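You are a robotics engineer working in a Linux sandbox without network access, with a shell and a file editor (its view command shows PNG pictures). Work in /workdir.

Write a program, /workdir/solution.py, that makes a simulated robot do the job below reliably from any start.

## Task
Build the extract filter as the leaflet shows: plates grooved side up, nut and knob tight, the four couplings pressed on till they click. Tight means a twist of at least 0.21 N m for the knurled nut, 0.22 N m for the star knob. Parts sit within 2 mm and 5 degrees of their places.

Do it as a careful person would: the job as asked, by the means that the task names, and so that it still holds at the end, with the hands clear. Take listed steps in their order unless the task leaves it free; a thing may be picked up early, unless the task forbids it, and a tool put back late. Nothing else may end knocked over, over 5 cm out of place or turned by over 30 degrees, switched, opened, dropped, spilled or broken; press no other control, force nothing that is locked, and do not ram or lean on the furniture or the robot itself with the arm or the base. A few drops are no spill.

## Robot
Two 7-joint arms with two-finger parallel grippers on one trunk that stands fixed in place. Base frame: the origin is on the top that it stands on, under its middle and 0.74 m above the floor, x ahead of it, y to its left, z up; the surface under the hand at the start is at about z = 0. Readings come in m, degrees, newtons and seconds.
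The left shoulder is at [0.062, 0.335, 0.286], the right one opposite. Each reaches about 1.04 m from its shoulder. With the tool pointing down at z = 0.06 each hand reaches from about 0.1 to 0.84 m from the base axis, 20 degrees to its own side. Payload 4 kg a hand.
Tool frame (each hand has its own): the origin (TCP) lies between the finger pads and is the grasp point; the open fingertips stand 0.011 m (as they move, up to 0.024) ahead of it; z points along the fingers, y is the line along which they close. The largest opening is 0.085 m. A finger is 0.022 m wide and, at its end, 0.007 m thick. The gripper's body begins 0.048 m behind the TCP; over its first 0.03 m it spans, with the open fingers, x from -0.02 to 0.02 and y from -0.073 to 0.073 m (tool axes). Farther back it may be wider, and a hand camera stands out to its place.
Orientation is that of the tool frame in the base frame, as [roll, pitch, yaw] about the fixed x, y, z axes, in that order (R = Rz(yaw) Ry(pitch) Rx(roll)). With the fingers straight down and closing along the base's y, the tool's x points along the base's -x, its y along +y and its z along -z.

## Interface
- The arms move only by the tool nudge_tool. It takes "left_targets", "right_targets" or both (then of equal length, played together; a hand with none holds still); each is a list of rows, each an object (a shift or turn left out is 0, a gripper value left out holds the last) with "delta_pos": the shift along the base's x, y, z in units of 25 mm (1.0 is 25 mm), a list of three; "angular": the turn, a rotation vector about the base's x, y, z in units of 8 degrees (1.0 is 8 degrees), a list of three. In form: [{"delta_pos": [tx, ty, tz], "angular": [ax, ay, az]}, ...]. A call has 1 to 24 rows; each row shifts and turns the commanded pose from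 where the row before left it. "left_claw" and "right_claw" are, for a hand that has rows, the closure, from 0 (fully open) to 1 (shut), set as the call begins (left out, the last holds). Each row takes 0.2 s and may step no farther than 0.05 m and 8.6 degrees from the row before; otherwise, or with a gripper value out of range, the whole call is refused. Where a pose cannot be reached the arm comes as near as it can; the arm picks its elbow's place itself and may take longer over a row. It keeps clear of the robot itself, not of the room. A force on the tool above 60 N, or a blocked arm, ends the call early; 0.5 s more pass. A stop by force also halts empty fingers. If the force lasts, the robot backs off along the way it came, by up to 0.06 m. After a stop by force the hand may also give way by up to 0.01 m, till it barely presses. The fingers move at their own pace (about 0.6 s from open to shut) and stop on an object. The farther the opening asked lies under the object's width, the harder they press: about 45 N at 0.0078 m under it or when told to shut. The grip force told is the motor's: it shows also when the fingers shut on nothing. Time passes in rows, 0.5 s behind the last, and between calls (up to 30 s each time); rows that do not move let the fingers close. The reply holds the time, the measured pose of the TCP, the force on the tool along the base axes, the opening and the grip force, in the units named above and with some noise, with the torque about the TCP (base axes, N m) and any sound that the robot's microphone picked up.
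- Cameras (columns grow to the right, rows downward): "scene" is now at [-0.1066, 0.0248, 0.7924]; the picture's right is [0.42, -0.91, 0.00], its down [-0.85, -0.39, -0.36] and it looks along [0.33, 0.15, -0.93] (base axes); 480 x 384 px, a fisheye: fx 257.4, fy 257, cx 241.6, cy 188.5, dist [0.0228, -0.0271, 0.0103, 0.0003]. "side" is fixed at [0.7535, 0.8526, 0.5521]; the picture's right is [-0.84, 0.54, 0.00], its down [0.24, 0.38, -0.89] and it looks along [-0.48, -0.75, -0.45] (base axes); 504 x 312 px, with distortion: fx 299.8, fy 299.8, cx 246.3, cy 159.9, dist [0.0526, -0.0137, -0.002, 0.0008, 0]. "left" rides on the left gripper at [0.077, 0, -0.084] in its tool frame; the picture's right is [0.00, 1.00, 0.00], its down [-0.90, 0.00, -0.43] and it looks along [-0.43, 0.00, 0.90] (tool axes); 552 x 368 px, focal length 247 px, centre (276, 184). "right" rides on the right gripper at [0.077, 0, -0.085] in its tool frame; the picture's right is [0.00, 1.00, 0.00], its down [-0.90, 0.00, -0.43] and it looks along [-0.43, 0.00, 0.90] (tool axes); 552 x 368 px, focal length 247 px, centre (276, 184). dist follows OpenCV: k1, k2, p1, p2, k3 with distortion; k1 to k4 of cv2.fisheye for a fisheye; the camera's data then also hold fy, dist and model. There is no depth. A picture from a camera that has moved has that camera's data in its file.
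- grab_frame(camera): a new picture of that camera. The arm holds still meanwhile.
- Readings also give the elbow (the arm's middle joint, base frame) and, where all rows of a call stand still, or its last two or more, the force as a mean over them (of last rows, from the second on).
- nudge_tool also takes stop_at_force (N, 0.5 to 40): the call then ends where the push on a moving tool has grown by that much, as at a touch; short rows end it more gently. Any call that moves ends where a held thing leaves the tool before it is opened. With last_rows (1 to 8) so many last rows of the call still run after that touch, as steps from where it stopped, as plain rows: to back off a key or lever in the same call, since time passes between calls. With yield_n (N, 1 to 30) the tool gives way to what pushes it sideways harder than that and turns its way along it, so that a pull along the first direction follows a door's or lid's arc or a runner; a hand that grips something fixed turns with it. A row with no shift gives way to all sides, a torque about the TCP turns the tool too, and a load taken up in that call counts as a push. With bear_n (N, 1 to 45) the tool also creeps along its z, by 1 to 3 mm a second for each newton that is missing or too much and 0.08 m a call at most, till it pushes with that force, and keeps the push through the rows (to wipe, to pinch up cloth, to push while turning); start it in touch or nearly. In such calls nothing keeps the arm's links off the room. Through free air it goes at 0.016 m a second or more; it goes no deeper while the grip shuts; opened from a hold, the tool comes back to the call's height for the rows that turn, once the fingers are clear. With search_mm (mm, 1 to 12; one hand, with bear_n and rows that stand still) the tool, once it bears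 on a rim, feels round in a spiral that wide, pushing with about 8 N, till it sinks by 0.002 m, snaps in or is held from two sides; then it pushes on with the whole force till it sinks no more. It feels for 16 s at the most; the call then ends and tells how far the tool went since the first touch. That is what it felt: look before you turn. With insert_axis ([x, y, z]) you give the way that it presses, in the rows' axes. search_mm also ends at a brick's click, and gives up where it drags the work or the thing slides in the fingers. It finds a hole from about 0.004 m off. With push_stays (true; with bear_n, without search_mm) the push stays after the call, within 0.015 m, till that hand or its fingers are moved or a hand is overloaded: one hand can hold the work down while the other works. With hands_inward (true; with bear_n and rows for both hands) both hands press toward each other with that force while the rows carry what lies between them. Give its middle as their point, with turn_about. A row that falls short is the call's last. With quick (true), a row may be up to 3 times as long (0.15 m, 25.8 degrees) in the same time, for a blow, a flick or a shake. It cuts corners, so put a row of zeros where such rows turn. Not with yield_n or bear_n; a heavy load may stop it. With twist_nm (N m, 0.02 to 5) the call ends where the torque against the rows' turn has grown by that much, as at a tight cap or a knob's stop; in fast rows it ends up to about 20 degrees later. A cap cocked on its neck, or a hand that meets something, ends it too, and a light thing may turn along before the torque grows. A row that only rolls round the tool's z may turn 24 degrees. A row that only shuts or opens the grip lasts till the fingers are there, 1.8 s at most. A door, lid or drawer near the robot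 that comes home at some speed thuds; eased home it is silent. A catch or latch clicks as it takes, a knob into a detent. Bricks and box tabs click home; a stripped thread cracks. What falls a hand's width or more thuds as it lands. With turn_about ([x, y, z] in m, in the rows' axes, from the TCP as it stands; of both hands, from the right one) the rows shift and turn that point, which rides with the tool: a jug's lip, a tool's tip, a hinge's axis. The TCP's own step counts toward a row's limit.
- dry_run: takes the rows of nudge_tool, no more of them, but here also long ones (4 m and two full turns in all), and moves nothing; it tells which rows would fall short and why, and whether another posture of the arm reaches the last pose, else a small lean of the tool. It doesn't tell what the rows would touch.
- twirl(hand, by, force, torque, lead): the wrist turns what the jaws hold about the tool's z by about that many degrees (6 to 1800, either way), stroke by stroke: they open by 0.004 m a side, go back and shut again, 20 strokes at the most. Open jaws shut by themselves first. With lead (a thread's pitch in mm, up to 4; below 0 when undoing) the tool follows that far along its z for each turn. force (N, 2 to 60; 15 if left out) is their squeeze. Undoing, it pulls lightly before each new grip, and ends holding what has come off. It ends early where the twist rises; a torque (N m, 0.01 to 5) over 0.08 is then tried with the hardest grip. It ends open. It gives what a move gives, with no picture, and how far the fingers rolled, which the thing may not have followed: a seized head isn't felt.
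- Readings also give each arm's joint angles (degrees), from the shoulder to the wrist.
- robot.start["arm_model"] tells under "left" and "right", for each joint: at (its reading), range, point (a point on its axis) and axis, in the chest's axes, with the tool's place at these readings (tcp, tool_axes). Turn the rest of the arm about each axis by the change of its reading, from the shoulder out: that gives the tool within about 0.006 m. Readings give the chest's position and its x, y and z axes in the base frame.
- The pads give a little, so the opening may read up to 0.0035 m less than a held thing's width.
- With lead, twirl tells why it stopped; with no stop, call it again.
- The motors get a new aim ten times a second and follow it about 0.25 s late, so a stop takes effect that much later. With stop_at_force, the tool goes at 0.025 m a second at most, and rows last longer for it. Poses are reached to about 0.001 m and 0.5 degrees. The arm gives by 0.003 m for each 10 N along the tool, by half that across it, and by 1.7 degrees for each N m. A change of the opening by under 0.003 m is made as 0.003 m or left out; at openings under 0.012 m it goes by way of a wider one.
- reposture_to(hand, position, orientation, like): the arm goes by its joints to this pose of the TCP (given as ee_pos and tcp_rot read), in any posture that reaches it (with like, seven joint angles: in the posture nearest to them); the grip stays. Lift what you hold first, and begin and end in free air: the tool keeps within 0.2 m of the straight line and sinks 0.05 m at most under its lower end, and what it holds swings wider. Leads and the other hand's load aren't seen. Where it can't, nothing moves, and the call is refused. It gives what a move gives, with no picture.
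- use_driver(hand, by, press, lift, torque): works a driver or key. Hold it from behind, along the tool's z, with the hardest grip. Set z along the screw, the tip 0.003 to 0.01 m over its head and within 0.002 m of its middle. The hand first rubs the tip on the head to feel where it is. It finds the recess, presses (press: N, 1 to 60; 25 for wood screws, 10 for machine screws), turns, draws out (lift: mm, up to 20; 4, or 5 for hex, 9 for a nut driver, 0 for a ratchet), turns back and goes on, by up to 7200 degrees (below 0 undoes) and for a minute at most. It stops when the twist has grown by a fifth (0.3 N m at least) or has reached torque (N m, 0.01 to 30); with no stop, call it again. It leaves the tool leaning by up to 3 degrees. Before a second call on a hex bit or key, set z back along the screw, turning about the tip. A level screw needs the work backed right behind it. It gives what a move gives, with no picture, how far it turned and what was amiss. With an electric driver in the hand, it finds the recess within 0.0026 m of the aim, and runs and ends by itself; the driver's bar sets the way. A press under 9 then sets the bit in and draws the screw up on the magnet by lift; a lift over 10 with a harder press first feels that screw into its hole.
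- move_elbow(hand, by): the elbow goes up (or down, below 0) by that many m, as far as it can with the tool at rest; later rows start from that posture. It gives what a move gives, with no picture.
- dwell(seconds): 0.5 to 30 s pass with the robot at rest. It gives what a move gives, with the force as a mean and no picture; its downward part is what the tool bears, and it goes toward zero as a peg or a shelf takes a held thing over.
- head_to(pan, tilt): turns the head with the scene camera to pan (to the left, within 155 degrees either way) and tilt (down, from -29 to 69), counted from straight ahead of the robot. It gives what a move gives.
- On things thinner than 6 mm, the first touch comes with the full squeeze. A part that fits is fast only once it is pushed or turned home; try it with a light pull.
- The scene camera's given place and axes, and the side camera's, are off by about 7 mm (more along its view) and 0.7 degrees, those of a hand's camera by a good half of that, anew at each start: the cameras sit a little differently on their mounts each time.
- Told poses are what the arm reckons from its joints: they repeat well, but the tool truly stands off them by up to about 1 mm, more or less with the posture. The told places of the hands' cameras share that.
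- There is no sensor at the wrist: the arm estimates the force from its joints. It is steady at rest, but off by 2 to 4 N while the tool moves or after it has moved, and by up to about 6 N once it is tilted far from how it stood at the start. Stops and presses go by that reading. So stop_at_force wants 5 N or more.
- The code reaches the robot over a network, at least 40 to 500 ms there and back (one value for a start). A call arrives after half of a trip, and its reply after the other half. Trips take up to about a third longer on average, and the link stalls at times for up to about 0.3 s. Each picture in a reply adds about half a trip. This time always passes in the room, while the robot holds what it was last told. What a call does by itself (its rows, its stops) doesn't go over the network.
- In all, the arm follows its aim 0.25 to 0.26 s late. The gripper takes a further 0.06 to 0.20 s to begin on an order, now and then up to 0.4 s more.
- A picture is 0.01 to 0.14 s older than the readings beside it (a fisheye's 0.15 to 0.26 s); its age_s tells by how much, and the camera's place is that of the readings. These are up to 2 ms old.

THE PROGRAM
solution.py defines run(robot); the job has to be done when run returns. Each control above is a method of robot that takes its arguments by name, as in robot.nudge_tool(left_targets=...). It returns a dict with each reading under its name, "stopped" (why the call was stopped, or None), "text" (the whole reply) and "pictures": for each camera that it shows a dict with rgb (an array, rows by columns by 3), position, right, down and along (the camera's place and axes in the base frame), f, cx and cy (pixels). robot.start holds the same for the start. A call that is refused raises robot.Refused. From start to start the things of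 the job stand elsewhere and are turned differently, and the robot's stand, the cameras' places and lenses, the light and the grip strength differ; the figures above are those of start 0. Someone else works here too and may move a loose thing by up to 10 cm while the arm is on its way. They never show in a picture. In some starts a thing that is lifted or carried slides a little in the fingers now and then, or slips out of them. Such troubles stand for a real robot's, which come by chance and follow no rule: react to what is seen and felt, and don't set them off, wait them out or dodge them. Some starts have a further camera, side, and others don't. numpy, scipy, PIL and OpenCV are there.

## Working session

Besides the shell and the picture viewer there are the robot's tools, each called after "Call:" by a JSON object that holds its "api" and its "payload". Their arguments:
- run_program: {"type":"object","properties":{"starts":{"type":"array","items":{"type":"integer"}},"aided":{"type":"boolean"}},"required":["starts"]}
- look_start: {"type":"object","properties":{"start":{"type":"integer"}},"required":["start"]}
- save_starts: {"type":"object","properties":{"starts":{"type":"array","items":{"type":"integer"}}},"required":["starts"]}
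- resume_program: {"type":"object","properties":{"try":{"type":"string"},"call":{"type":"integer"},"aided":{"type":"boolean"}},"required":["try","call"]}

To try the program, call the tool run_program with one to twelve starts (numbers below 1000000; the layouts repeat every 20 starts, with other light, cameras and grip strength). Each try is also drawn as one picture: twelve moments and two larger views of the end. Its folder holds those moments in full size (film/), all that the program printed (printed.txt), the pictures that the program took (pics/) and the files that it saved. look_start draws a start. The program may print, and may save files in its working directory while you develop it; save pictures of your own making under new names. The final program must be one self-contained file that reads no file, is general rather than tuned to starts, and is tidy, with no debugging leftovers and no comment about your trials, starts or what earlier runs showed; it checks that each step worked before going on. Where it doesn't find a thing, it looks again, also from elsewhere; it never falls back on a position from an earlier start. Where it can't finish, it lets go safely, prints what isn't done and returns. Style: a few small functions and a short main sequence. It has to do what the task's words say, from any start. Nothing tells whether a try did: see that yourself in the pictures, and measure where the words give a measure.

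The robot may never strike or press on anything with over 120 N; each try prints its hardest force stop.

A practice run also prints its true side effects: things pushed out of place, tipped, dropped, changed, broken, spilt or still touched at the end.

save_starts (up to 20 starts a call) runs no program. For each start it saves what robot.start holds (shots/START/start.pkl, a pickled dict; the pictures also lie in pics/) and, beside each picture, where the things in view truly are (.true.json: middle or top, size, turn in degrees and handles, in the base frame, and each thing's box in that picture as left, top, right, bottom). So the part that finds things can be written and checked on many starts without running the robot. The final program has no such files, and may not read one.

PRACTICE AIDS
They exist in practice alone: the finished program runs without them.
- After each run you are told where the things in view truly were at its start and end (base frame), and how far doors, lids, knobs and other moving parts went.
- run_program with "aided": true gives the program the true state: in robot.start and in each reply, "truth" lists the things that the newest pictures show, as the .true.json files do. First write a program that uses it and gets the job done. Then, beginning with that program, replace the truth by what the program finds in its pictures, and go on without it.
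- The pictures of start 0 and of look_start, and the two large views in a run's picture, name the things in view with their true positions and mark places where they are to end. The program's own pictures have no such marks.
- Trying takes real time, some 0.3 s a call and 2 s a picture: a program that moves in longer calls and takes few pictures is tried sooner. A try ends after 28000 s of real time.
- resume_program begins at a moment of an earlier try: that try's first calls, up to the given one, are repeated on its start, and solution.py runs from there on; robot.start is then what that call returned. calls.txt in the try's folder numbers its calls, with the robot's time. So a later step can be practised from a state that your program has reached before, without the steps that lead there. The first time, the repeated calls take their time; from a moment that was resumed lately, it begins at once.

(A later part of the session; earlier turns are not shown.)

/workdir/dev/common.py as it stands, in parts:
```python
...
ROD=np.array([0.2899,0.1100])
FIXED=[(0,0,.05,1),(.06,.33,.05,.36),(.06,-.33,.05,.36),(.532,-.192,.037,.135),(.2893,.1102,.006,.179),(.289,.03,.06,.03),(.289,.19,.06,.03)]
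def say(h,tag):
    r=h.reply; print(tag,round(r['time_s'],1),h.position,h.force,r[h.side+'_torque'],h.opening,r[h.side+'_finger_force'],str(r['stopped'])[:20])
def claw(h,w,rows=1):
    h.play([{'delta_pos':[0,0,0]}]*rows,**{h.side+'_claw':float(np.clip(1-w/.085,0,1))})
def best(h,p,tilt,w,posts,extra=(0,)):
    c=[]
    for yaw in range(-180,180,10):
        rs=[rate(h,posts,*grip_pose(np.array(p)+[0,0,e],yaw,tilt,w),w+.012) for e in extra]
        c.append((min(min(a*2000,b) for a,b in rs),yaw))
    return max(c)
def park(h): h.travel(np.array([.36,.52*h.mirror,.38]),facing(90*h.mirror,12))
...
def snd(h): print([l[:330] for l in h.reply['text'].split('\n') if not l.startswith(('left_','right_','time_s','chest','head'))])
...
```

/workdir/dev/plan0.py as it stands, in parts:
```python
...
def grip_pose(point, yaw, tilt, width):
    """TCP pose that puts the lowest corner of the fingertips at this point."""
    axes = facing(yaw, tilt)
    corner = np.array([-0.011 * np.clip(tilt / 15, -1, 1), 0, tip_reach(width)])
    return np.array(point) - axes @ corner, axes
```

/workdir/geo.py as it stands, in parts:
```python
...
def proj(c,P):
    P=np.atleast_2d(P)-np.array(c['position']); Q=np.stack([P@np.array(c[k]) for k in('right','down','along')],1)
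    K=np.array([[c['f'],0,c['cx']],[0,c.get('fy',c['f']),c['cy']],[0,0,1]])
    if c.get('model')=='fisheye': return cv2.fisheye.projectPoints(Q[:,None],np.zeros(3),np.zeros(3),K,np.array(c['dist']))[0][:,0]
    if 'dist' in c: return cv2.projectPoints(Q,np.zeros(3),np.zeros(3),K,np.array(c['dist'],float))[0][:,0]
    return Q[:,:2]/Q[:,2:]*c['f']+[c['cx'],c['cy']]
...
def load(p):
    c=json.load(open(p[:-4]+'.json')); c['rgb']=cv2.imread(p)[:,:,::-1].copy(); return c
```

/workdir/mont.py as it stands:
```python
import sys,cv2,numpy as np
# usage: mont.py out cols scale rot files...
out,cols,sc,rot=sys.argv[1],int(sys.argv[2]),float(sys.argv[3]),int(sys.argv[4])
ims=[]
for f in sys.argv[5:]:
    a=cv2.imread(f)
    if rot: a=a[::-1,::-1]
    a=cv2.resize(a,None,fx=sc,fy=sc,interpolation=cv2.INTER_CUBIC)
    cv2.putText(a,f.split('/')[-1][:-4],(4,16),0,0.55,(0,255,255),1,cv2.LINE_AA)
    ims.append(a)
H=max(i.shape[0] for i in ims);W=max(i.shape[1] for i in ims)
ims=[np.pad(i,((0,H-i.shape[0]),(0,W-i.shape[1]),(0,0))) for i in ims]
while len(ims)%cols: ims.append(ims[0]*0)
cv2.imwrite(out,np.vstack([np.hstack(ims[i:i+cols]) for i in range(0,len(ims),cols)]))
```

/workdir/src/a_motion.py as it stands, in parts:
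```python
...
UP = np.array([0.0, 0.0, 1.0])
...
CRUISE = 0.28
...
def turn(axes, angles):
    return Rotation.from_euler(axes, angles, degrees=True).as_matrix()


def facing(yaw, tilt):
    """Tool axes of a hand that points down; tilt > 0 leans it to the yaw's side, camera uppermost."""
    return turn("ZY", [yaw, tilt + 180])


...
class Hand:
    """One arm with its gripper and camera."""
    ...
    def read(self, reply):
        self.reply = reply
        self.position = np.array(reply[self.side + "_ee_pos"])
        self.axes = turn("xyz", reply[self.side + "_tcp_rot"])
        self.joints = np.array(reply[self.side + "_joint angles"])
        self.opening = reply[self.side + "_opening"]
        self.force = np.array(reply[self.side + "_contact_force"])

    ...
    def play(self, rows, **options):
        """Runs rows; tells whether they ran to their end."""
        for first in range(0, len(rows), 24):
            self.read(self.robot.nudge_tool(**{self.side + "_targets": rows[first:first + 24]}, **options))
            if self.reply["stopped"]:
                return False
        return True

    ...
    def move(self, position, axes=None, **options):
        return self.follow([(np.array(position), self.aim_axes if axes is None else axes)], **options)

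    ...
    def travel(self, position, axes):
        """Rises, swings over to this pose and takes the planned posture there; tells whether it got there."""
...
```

```bash
cd /workdir
tail -3 runs/014_start0/calls.txt
cat > dev/exp3.py <<'E'
def run(robot):
    H=L, R = Hand(robot,'left'), Hand(robot,'right')
    h=L; claw(h,0); say(h,'grip'); snd(h)
    for i in range(14):
        h.move(h.aim,turn('z',-1.0)@h.aim_axes); print(h.reply['left_tcp_rot'][2],h.reply['left_torque'][2],end=' | ')
        if 'crack' in h.reply['text']: snd(h)
    for t in (.5,.8,1.2):
        h.read(robot.twirl(hand='left',by=180,lead=1,torque=t)); say(h,'twirl'); snd(h)
E
cat src/a_motion.py dev/plan0.py dev/common.py dev/exp3.py > solution.py
```

```text
229 625.6 s grab_frame
230 705.0 s twirl
231 705.1 s grab_frame
```

Call:
{"api": "resume_program", "payload": {"try": "014_start0", "call": 231}}

```text
start 0: the program ran to its end; ended at 766 s after 18 calls; force stops 0; side effects: none; picture: runs/015_start0/film.png
truly, at the start (base frame, m): outlet plate middle [0.262, -0.102, 0.005], turned 9.0 degrees; filter pad middle [0.226, 0.486, 0.019], turned -95.0 degrees; inlet plate middle [0.018, -0.226, 0.005], turned 73.0 degrees; filter pad middle [0.218, 0.398, 0.019], turned -95.0 degrees; outlet plate middle [0.409, -0.135, 0.005], turned 78.0 degrees; filter pad middle [0.21, 0.31, 0.019], turned -95.0 degrees; inlet plate middle [0.127, 0.208, 0.005], turned 64.0 degrees; filter pad middle [0.302, 0.434, 0.019], turned -95.0 degrees; outlet plate middle [0.112, -0.044, 0.005], turned -75.0 degrees; filter pad middle [0.293, 0.347, 0.019], turned -95.0 degrees; pressure disc middle [0.266, -0.245, 0.005], turned 150.0 degrees; filter bell middle [0.532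, -0.192, 0.068], turned 133.0 degrees; sealing washer middle [0.461, -0.298, 0.004], turned -111.0 degrees; knurled nut middle [0.167, 0.062, 0.007], turned 64.0 degrees; star knob middle [0.394, -0.389, 0.013], turned -110.0 degrees; inlet tail middle [0.411, 0.437, 0.011], turned -135.0 degrees
truly, at the end (base frame, m): outlet plate middle [0.289, 0.11, 0.041], turned -121.0 degrees; filter pad middle [0.29, 0.111, 0.104], turned 18.0 degrees; inlet plate middle [0.29, 0.11, 0.083], turned 14.0 degrees; filter pad middle [0.29, 0.11, 0.09], turned -135.0 degrees; outlet plate middle [0.29, 0.11, 0.069], turned -41.0 degrees; filter pad middle [0.29, 0.11, 0.076], turned 53.0 degrees; inlet plate middle [0.291, 0.11, 0.055], turned -116.0 degrees; filter pad middle [0.291, 0.11, 0.062], turned 156.0 degrees; outlet plate middle [0.29, 0.11, 0.097], turned -66.0 degrees; filter pad middle [0.291, 0.11, 0.048], turned 44.0 degrees; pressure disc middle [0.29, 0.11, 0.11], turned -11.0 degrees; filter bell middle [0.532, -0.192, 0.068], turned 133.0 degrees; sealing washer middle [0.461, -0.298, 0.004], turned -111.0 degrees; knurled nut middle [0.29, 0.11, 0.122], turned -168.0 degrees; star knob middle [0.394, -0.389, 0.013], turned -110.0 degrees; inlet tail middle [0.411, 0.437, 0.011], turned -135.0 degrees
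grip 706.8 [0.2891 0.1092 0.1455] [-0.7 -1.4  2.1] [0.04, -0.44, 0.06] 0.0316 45.2 None
["left joints allow a turn about the tool's z of: [190.0, -330.0]"]
-109.5 0.5 | -110.5 0.67 | -111.6 0.58 | -112.4 0.5 | -113.6 0.41 | -114.4 0.43 | -115.9 0.43 | -116.8 0.44 | -117.8 0.45 | -118.9 0.38 | -120.0 0.33 | -120.9 0.27 | -122.1 0.26 | -122.9 0.17 | twirl 729.0 [0.2895 0.1098 0.1456] [-0.1 -0.3  1.7] [-0.12, -0.15, 0.08] 0.0467 0.1 the twist at the wri
['fingers rolled: 2.0', 'strokes: 2', 'stopped: the twist at the wrist rose to the torque asked for']
twirl 744.9 [0.289  0.1091 0.1462] [ 0.4 -1.   0.5] [0.08, -0.04, 0.02] 0.0459 0.1 the twist at the wri
['fingers rolled: 60.0', 'strokes: 2', 'stopped: the twist at the wrist rose to the torque asked for']
twirl 766.4 [0.2893 0.1094 0.148 ] [ 0.  -1.9  2.9] [0.21, -0.11, 0.06] 0.0467 0.1 None
['fingers rolled: 180.0', 'strokes: 3']
```

```bash
cd /workdir
cat >> dev/common.py <<'E'
def shot(robot,h): robot.grab_frame(camera=h.side)
def pick(robot,h,p,w,tilt=0,posts=FIXED,yaw=None):
    if yaw is None: s,yaw=best(h,p,tilt,w,posts,(0,.12))
    pos,ax=grip_pose(p,yaw,tilt,w)
    h.travel(np.r_[pos[:2],max(CRUISE,pos[2]+.06)],ax); claw(h,w+.02); h.move(pos+.06*UP); shot(robot,h)
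    h.move(pos+.01*UP); h.move(pos,stop_at_force=6); claw(h,w-.012); say(h,'grip'); shot(robot,h)
E
cat > dev/exp3.py <<'E'
def run(robot):
    H=L, R = Hand(robot,'left'), Hand(robot,'right')
    L.move(L.aim+.1*UP); shot(robot,L); L.travel(np.array([.3,.36,.3]),facing(70,50)); 
    h=R; posts=FIXED[:3]
    pick(robot,h,[.532,-.192,.1265],.032,0,posts); h.move(h.aim+.2*UP); shot(robot,h)
    pos,ax=grip_pose([*ROD,.1265+.19],-90,0,.032)
    h.travel(pos,ax); shot(robot,h)
    h.move(pos-.12*UP,stop_at_force=8); say(h,'a'); shot(robot,h); shot(robot,L)
    ok=h.move(pos-.165*UP,step=.002,stop_at_force=6); say(h,'b'); shot(robot,h); shot(robot,L)
    if h.position[2]>pos[2]-.155:
        h.play(Z*2,bear_n=8,search_mm=3); say(h,'search'); snd(h); h.aim=h.position; shot(robot,h)
    claw(h,.05); h.move(h.aim+.06*UP); shot(robot,h)
    pick(robot,h,[.461,-.298,.0015],.022,0,posts)
    pos,ax=grip_pose([*ROD,.19],-90,0,.022)
    h.travel(np.r_[pos[:2],CRUISE],ax); h.move(pos); shot(robot,h)
    h.move(pos-.028*UP,step=.001,stop_at_force=6); say(h,'washer'); shot(robot,h); shot(robot,L)
E
cat src/a_motion.py dev/plan0.py dev/common.py dev/exp3.py > solution.py
```

```text
(no output)
```

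Call:
{"api": "resume_program", "payload": {"try": "014_start0", "call": 231}}

```text
start 0: the program ran to its end; ended at 767 s after 44 calls; force stops 0; side effects: df bell is still touched; picture: runs/016_start0/film.png
truly, at the start (base frame, m): outlet plate middle [0.262, -0.102, 0.005], turned 9.0 degrees; filter pad middle [0.226, 0.486, 0.019], turned -95.0 degrees; inlet plate middle [0.018, -0.226, 0.005], turned 73.0 degrees; filter pad middle [0.218, 0.398, 0.019], turned -95.0 degrees; outlet plate middle [0.409, -0.135, 0.005], turned 78.0 degrees; filter pad middle [0.21, 0.31, 0.019], turned -95.0 degrees; inlet plate middle [0.127, 0.208, 0.005], turned 64.0 degrees; filter pad middle [0.302, 0.434, 0.019], turned -95.0 degrees; outlet plate middle [0.112, -0.044, 0.005], turned -75.0 degrees; filter pad middle [0.293, 0.347, 0.019], turned -95.0 degrees; pressure disc middle [0.266, -0.245, 0.005], turned 150.0 degrees; filter bell middle [0.532, -0.192, 0.068], turned 133.0 degrees; sealing washer middle [0.461, -0.298, 0.004], turned -111.0 degrees; knurled nut middle [0.167, 0.062, 0.007], turned 64.0 degrees; star knob middle [0.394, -0.389, 0.013], turned -110.0 degrees; inlet tail middle [0.411, 0.437, 0.011], turned -135.0 degrees
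truly, at the end (base frame, m): outlet plate middle [0.289, 0.11, 0.041], turned -121.0 degrees; filter pad middle [0.29, 0.111, 0.104], turned 18.0 degrees; inlet plate middle [0.29, 0.11, 0.083], turned 14.0 degrees; outlet plate middle [0.29, 0.11, 0.069], turned -41.0 degrees; filter pad middle [0.29, 0.11, 0.076], turned 53.0 degrees; inlet plate middle [0.291, 0.11, 0.055], turned -116.0 degrees; filter pad middle [0.291, 0.11, 0.062], turned 156.0 degrees; outlet plate middle [0.29, 0.11, 0.097], turned -66.0 degrees; filter pad middle [0.291, 0.11, 0.048], turned 44.0 degrees; pressure disc middle [0.29, 0.11, 0.11], turned -11.0 degrees; filter bell middle [0.29, 0.111, 0.095], turned -127.0 degrees; sealing washer middle [0.465, -0.398, 0.004], turned -104.0 degrees; knurled nut middle [0.29, 0.11, 0.122], turned -168.0 degrees; star knob middle [0.394, -0.389, 0.013], turned -110.0 degrees; inlet tail middle [0.411, 0.437, 0.011], turned -135.0 degrees; pressure gauge middle [0.566, 0.399, 0.021], turned -134.0 degrees
grip 724.2 [ 0.5324 -0.1918  0.151 ] [ 0.  -0.2  0.2] [-0.01, 0.04, 0.04] 0.0284 44.6 None
a 735.2 [0.2905 0.1101 0.2215] [-0.2  0.5 -0.8] [-0.12, 0.04, -0.04] 0.0284 44.6 None
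b 740.8 [0.2903 0.1103 0.1788] [-0.6 -0.7  0.8] [0.1, 0.08, -0.11] 0.0284 44.2 stopped in row 23 (r
grip 753.1 [ 0.4609 -0.298   0.0256] [ 0.5 -0.7 -0.4] [0.17, 0.16, 0.04] 0.01 0.0 None
washer 766.8 [0.2897 0.1103 0.1874] [0.8 0.8 1.1] [-0.01, 0.16, -0.14] 0.01 0.1 None
```

```bash
cd /workdir; python3 mont.py tmp/a.png 4 0.85 0 $(ls runs/016_start0/pics/*.png | head -14); cat runs/016_start0/calls.txt | tail -22 | tr '\n' ';'
```

```text
254 740.9 s grab_frame;255 741.0 s grab_frame;256 742.1 s nudge_tool;257 743.1 s nudge_tool;258 743.1 s grab_frame;259 744.0 s nudge_tool;260 747.3 s nudge_tool;261 748.3 s nudge_tool;262 750.0 s nudge_tool;263 750.0 s grab_frame;264 751.0 s nudge_tool;265 751.9 s nudge_tool;266 753.1 s nudge_tool;267 753.1 s grab_frame;268 755.0 s nudge_tool;269 759.1 s nudge_tool;270 760.0 s nudge_tool;271 760.0 s grab_frame;272 765.4 s nudge_tool;273 766.8 s nudge_tool;274 767.0 s grab_frame;275 767.1 s grab_frame;
```

View /workdir/tmp/a.png

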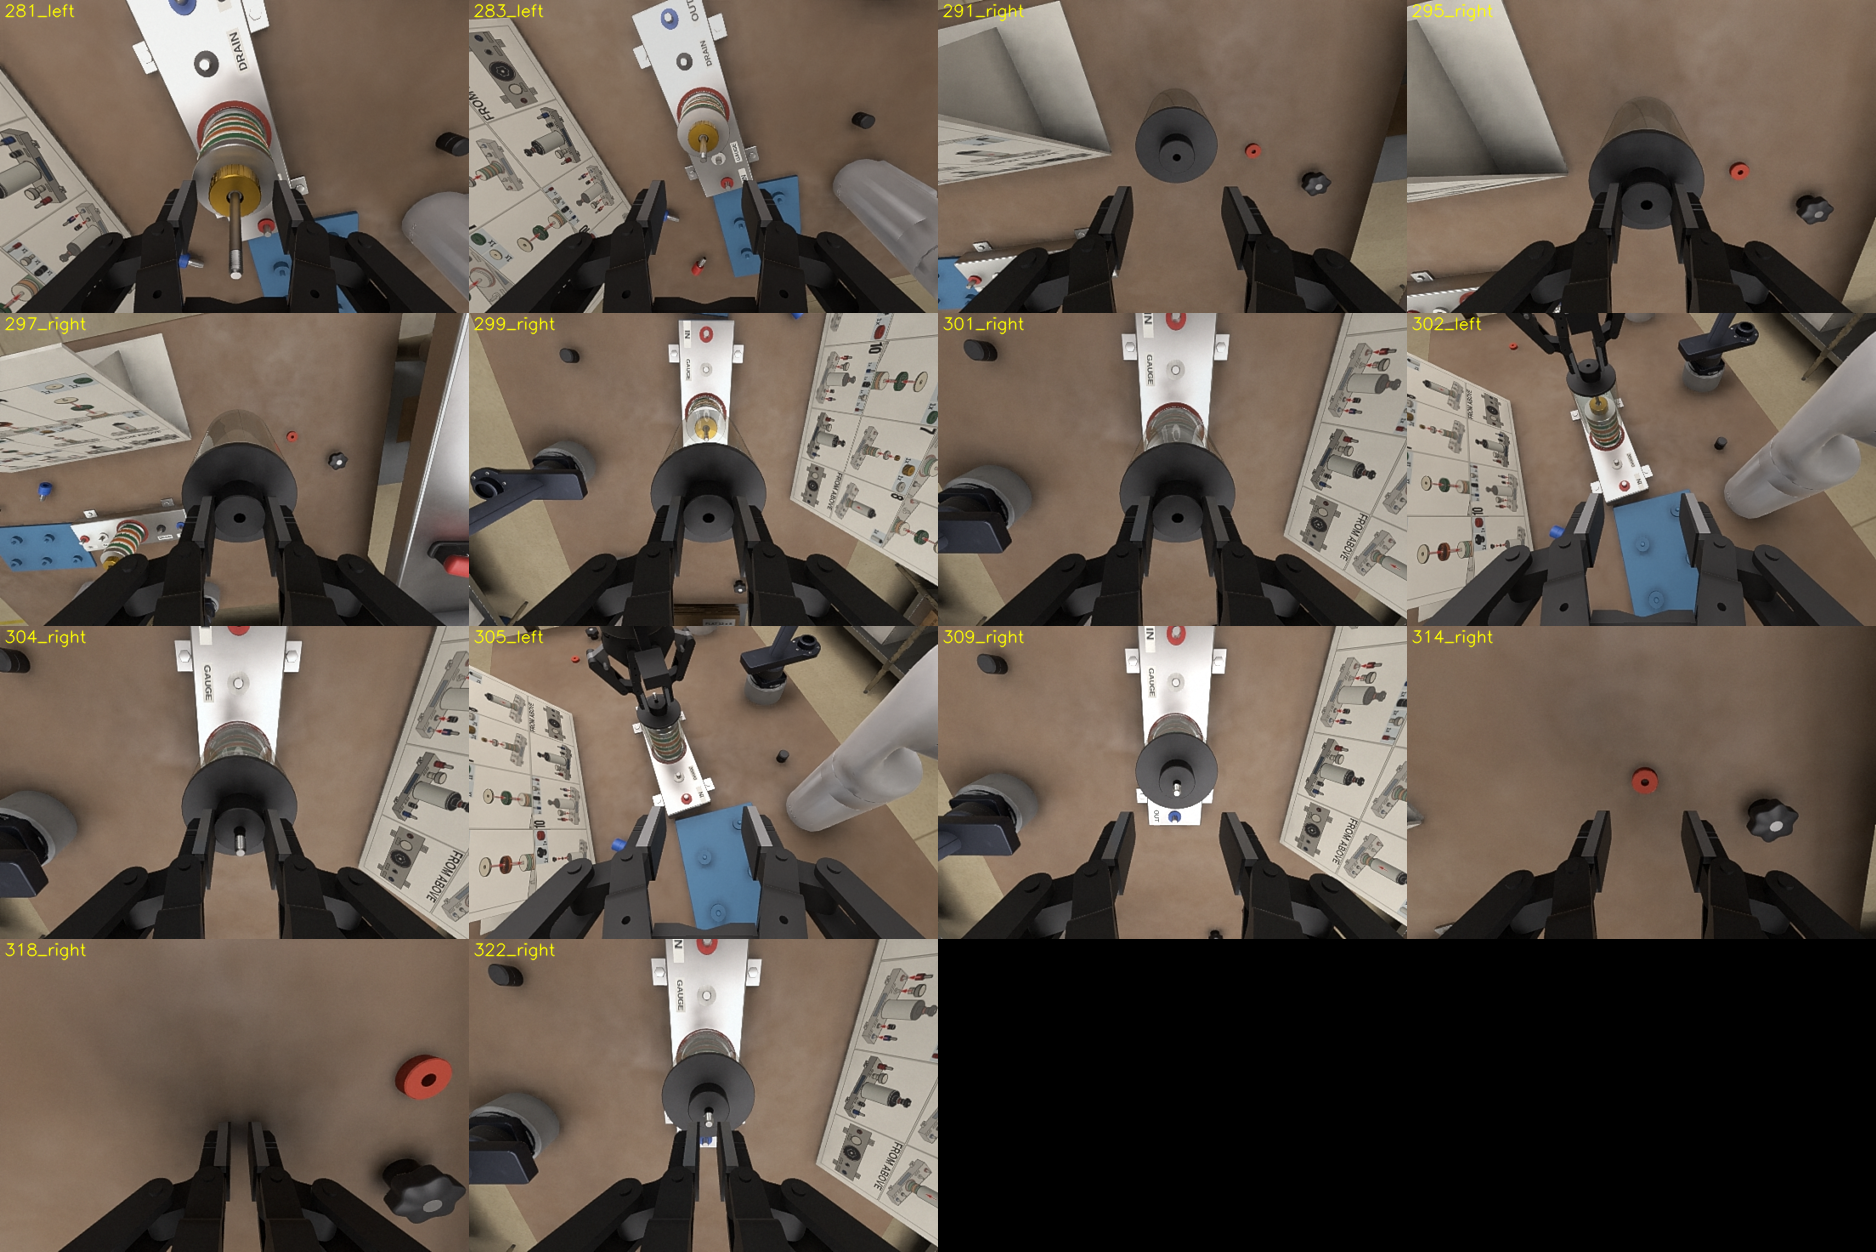

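```bash
cd /workdir
cat > dev/exp3.py <<'E'
def run(robot):
    H=L, R = Hand(robot,'left'), Hand(robot,'right')
    h=R; posts=FIXED[:3]+[(.394,-.389,.02,.025)]; h.move(h.aim+.05*UP)
    pick(robot,h,[.465,-.398,.0015],.022,0,posts)
    pos,ax=grip_pose([*ROD,.19],-90,0,.022)
    h.travel(np.r_[pos[:2],CRUISE],ax); h.move(pos); shot(robot,h)
    h.move(pos-.028*UP,step=.001,stop_at_force=6); say(h,'washer'); shot(robot,h); shot(robot,L)
    if h.position[2]>pos[2]-.02:
        h.play(Z*2,bear_n=8,search_mm=3); say(h,'search'); snd(h); h.aim=h.position; shot(robot,h)
    claw(h,.04); h.move(h.aim+.06*UP); shot(robot,h)
    pick(robot,h,[.394,-.389,.012],.036,0,FIXED[:3],yaw=-80)
    pos,ax=grip_pose([*ROD,.20],-90,0,.036)
    h.travel(np.r_[pos[:2],CRUISE],ax); h.move(pos); shot(robot,h)
    h.move(pos-.022*UP,step=.001,stop_at_force=6); say(h,'knob'); shot(robot,h); shot(robot,L)
    h.play(Z*2,bear_n=8,search_mm=3); say(h,'search'); snd(h); h.aim=h.position; shot(robot,h)
    for i in range(4):
        h.read(robot.twirl(hand='right',by=1800,lead=1,torque=.35)); say(h,'twirl'); snd(h); shot(robot,h)
        if h.reply['stopped']: break
    h.aim,h.aim_axes=h.position,h.axes; h.move(h.aim+.06*UP); shot(robot,h); park(R)
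E
cat src/a_motion.py dev/plan0.py dev/common.py dev/exp3.py > solution.py
```

```text
(no output)
```

Call:
{"api": "resume_program", "payload": {"try": "016_start0", "call": 267}}

```text
start 0: the program ran to its end; ended at 1016 s after 50 calls; force stops 1, the hardest at 60 N; side effects: none; picture: runs/017_start0/film.png
truly, at the start (base frame, m): outlet plate middle [0.262, -0.102, 0.005], turned 9.0 degrees; filter pad middle [0.226, 0.486, 0.019], turned -95.0 degrees; inlet plate middle [0.018, -0.226, 0.005], turned 73.0 degrees; filter pad middle [0.218, 0.398, 0.019], turned -95.0 degrees; outlet plate middle [0.409, -0.135, 0.005], turned 78.0 degrees; filter pad middle [0.21, 0.31, 0.019], turned -95.0 degrees; inlet plate middle [0.127, 0.208, 0.005], turned 64.0 degrees; filter pad middle [0.302, 0.434, 0.019], turned -95.0 degrees; outlet plate middle [0.112, -0.044, 0.005], turned -75.0 degrees; filter pad middle [0.293, 0.347, 0.019], turned -95.0 degrees; pressure disc middle [0.266, -0.245, 0.005], turned 150.0 degrees; filter bell middle [0.532, -0.192, 0.068], turned 133.0 degrees; sealing washer middle [0.461, -0.298, 0.004], turned -111.0 degrees; knurled nut middle [0.167, 0.062, 0.007], turned 64.0 degrees; star knob middle [0.394, -0.389, 0.013], turned -110.0 degrees; inlet tail middle [0.411, 0.437, 0.011], turned -135.0 degrees
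truly, at the end (base frame, m): outlet plate middle [0.289, 0.11, 0.041], turned -121.0 degrees; filter pad middle [0.29, 0.111, 0.104], turned 18.0 degrees; inlet plate middle [0.29, 0.11, 0.083], turned 14.0 degrees; outlet plate middle [0.29, 0.11, 0.069], turned -41.0 degrees; filter pad middle [0.29, 0.11, 0.076], turned 53.0 degrees; inlet plate middle [0.291, 0.11, 0.055], turned -116.0 degrees; filter pad middle [0.291, 0.11, 0.062], turned 156.0 degrees; outlet plate middle [0.29, 0.11, 0.097], turned -66.0 degrees; pressure disc middle [0.29, 0.11, 0.11], turned -11.0 degrees; filter bell middle [0.29, 0.11, 0.096], turned -127.0 degrees; sealing washer middle [0.465, -0.398, 0.004], turned -104.0 degrees; knurled nut middle [0.29, 0.11, 0.122], turned -168.0 degrees; star knob middle [0.29, 0.11, 0.183], turned -120.0 degrees; inlet tail middle [0.411, 0.437, 0.011], turned -135.0 degrees; pressure gauge middle [0.566, 0.399, 0.021], turned -134.0 degrees; drain cap middle [0.056, 0.205, 0.012], turned 31.0 degrees
grip 763.5 [ 0.4689 -0.39    0.0689] [ 0.5  0.2 -0.3] [0.0, 0.22, -0.05] 0.01 0.0 None
washer 778.5 [0.2899 0.1087 0.1875] [0.6 0.1 0.5] [0.0, 0.24, -0.17] 0.01 0.1 None
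grip 792.9 [ 0.3944 -0.3911  0.0358] [0.5 1.5 1.8] [-0.27, 0.02, -0.12] 0.0343 42.2 None
knob 803.3 [0.2907 0.1076 0.213 ] [-0.2  0.4  0.5] [-0.01, 0.01, -0.13] 0.0343 42.2 stopped in row 12 (r
search 820.6 [0.2906 0.1073 0.2128] [-0.3  4.5  5.2] [0.06, 0.1, -0.09] 0.0343 42.3 None
["right joints allow a turn about the tool's z of: [250.0, -200.0]", 'the right tool went since the first touch: [0.0, -0.0002, -0.0002]', 'stops so far: 1, the hardest at 60 N']
twirl 888.6 [0.2896 0.1102 0.2104] [ 0.6  0.4 -1.4] [-0.01, 0.26, -0.05] 0.0513 0.0 None
['stops so far: 1, the hardest at 60 N', 'fingers rolled: 950.0', 'strokes: 6']
twirl 949.7 [0.2908 0.1105 0.2092] [-0.3 -0.7  1.1] [0.04, -0.05, -0.02] 0.0513 0.0 None
['stops so far: 1, the hardest at 60 N', 'fingers rolled: 720.0', 'strokes: 5']
twirl 1004.8 [0.2902 0.11   0.2082] [ 0.7  1.1 -0.8] [-0.27, 0.32, -0.05] 0.0516 0.0 the twist at the wri
['stops so far: 1, the hardest at 60 N', 'fingers rolled: 475.0', 'strokes: 5', 'stopped: the twist at the wrist rose to the torque asked for']
```

```bash
cd /workdir; python3 mont.py tmp/a.png 3 1 0 $(ls runs/017_start0/pics/*.png | head -4) $(ls runs/017_start0/pics/*right.png | sed -n '7,11p'); sed -n '268,280p' runs/017_start0/calls.txt | tr '\n' ';'; for f in $(ls runs/017_start0/pics/*.json | head -3); do cat $f; echo; done
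```

```text
268 754.1 s nudge_tool;269 755.7 s nudge_tool;270 757.2 s nudge_tool;271 758.3 s nudge_tool;272 759.9 s nudge_tool;273 759.9 s grab_frame;274 760.9 s nudge_tool;275 762.4 s nudge_tool;276 763.5 s nudge_tool;277 763.6 s grab_frame;278 765.9 s nudge_tool;279 770.1 s nudge_tool;280 771.0 s nudge_tool;{"position": [0.5325, -0.3243, 0.1096], "right": [-0.342, -0.9397, 0.0044], "down": [-0.8466, 0.3102, 0.4324], "along": [-0.4077, 0.1441, -0.9016], "f": 246.8, "cx": 276.0, "cy": 184.0, "age_s": 0.025}
{"position": [0.543, -0.3969, 0.1804], "right": [-0.163, -0.9853, 0.0514], "down": [-0.8967, 0.1696, 0.4088], "along": [-0.4115, 0.0206, -0.9112], "f": 246.8, "cx": 276.0, "cy": 184.0, "age_s": 0.017}
{"position": [0.5424, -0.3968, 0.1558], "right": [-0.1591, -0.9854, 0.062], "down": [-0.9001, 0.1706, 0.4009], "along": [-0.4057, 0.008, -0.914], "f": 246.8, "cx": 276.0, "cy": 184.0, "age_s": 0.017}
```

View /workdir/tmp/a.png

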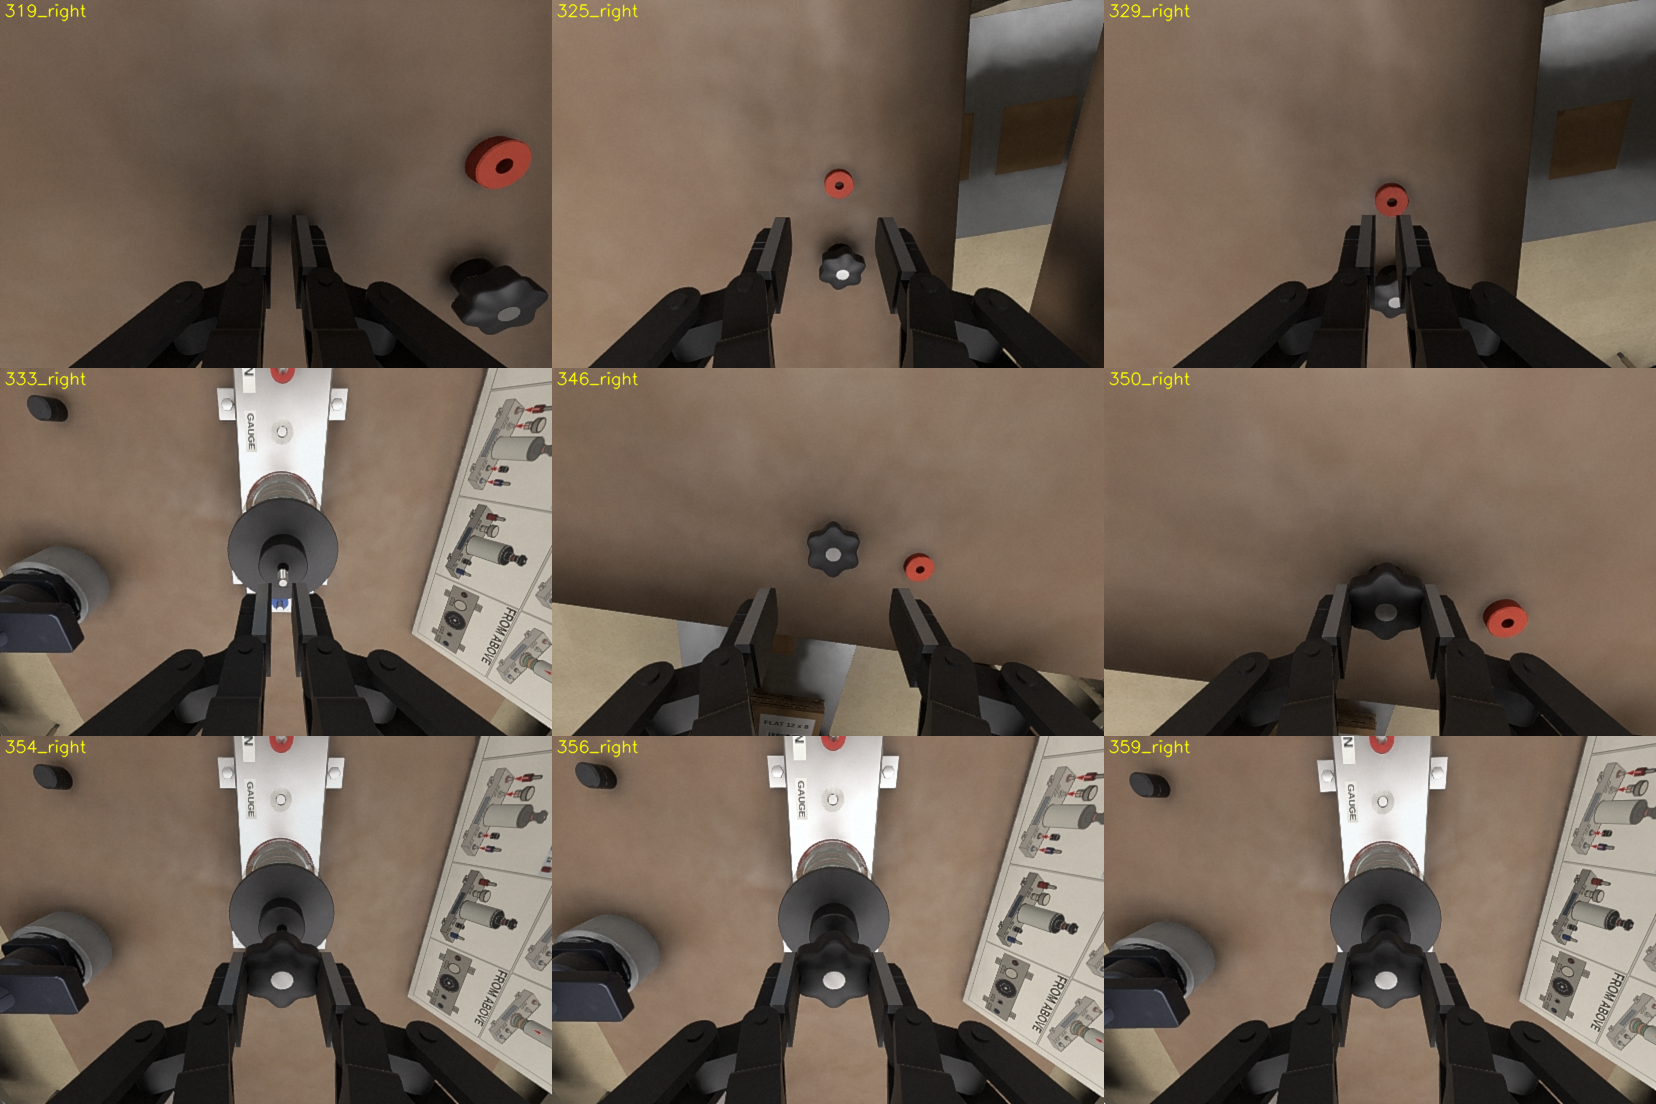

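```bash
cd /workdir
python3 mont.py tmp/a.png 5 0.72 0 $(for s in 0 1 2 3 4 5 6 7 8 9 10 11 12 13 14 15 16 17 18 19; do ls shots/$s/pics/*scene.png; done)
```

```text
(no output)
```

View /workdir/tmp/a.png

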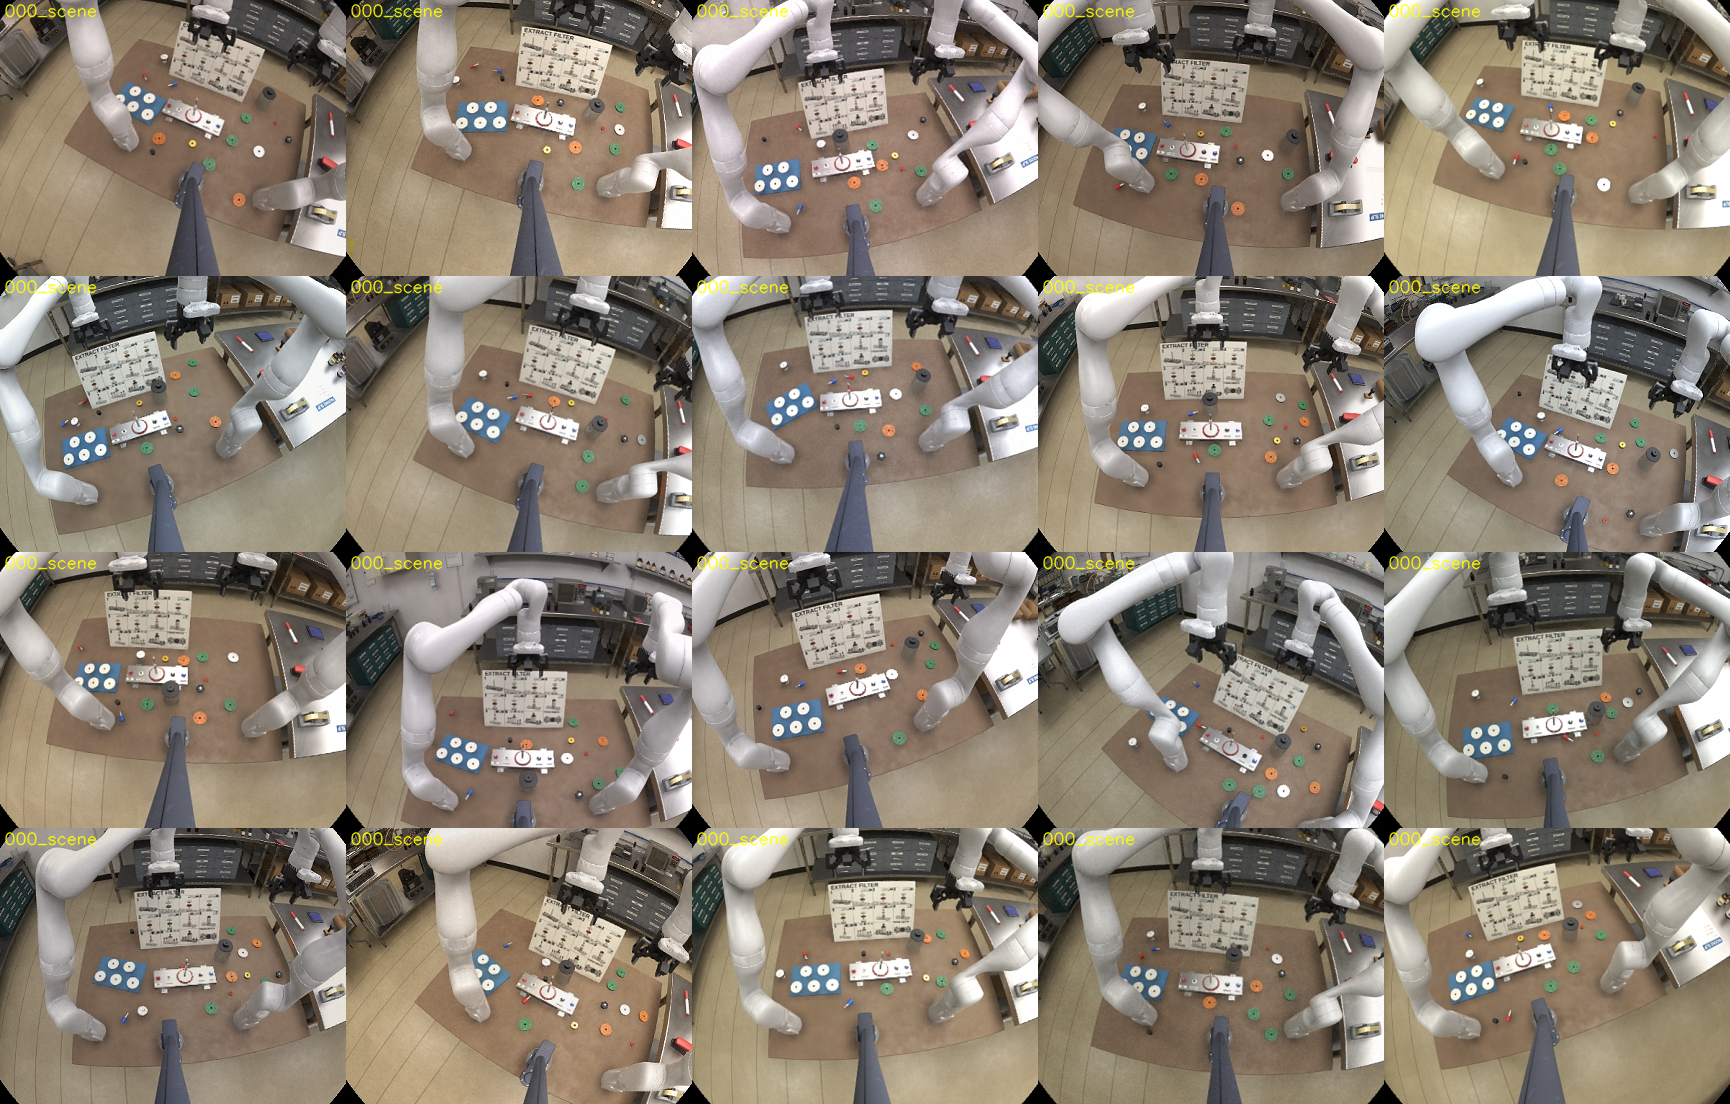

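```bash
cd /workdir; cat > tmp/m1.py <<'E'
import sys,glob; sys.path.insert(0,'.')
from geo import *
s=.0025
xs=np.arange(.85,-.25,-s); ys=np.arange(.85,-.85,-s)
Y,X=np.meshgrid(ys,xs); P=np.stack([X,Y,0*X],-1).reshape(-1,3)
out=[]
for st in range(10):
    fs=sorted(glob.glob('runs/007_start%d/pics/*.png'%st))
    fs=[f for f in fs if '000_' not in f]
    best=np.full(len(P),9.); im=np.zeros((len(P),3),'u1')
    for f in fs:
        c=load(f); q=proj(c,P); d=(P-c['position'])@c['along']
        ok=(d>0.1)&(q[:,0]>0)&(q[:,0]<551)&(q[:,1]>0)&(q[:,1]<345)&((q[:,1]<220)|(abs(q[:,0]-276)<75))
        k=np.hypot(*(P-c['position'])[:,:2].T); ok&=k<best
        best[ok]=k[ok]; qi=q[ok].round().astype(int); im[ok]=c['rgb'][qi[:,1],qi[:,0],::-1]
    im=im.reshape(*X.shape,3).copy()
    for y in np.arange(-.8,.81,.2): u=int((.85-y)/s); im[::4,u]=(0,255,255); cv2.putText(im,'%.1f'%y,(u,10),0,.35,(0,0,255))
    for x in np.arange(-.2,.81,.2): v=int((.85-x)/s); im[v,::4]=(0,255,255); cv2.putText(im,'%.1f'%x,(0,v),0,.35,(0,0,255))
    out.append(im)
cv2.imwrite('tmp/a.png',np.vstack([np.hstack(out[i:i+3]) for i in (0,3,6)]))
E
python3 tmp/m1.py
```

```text
(no output)
```

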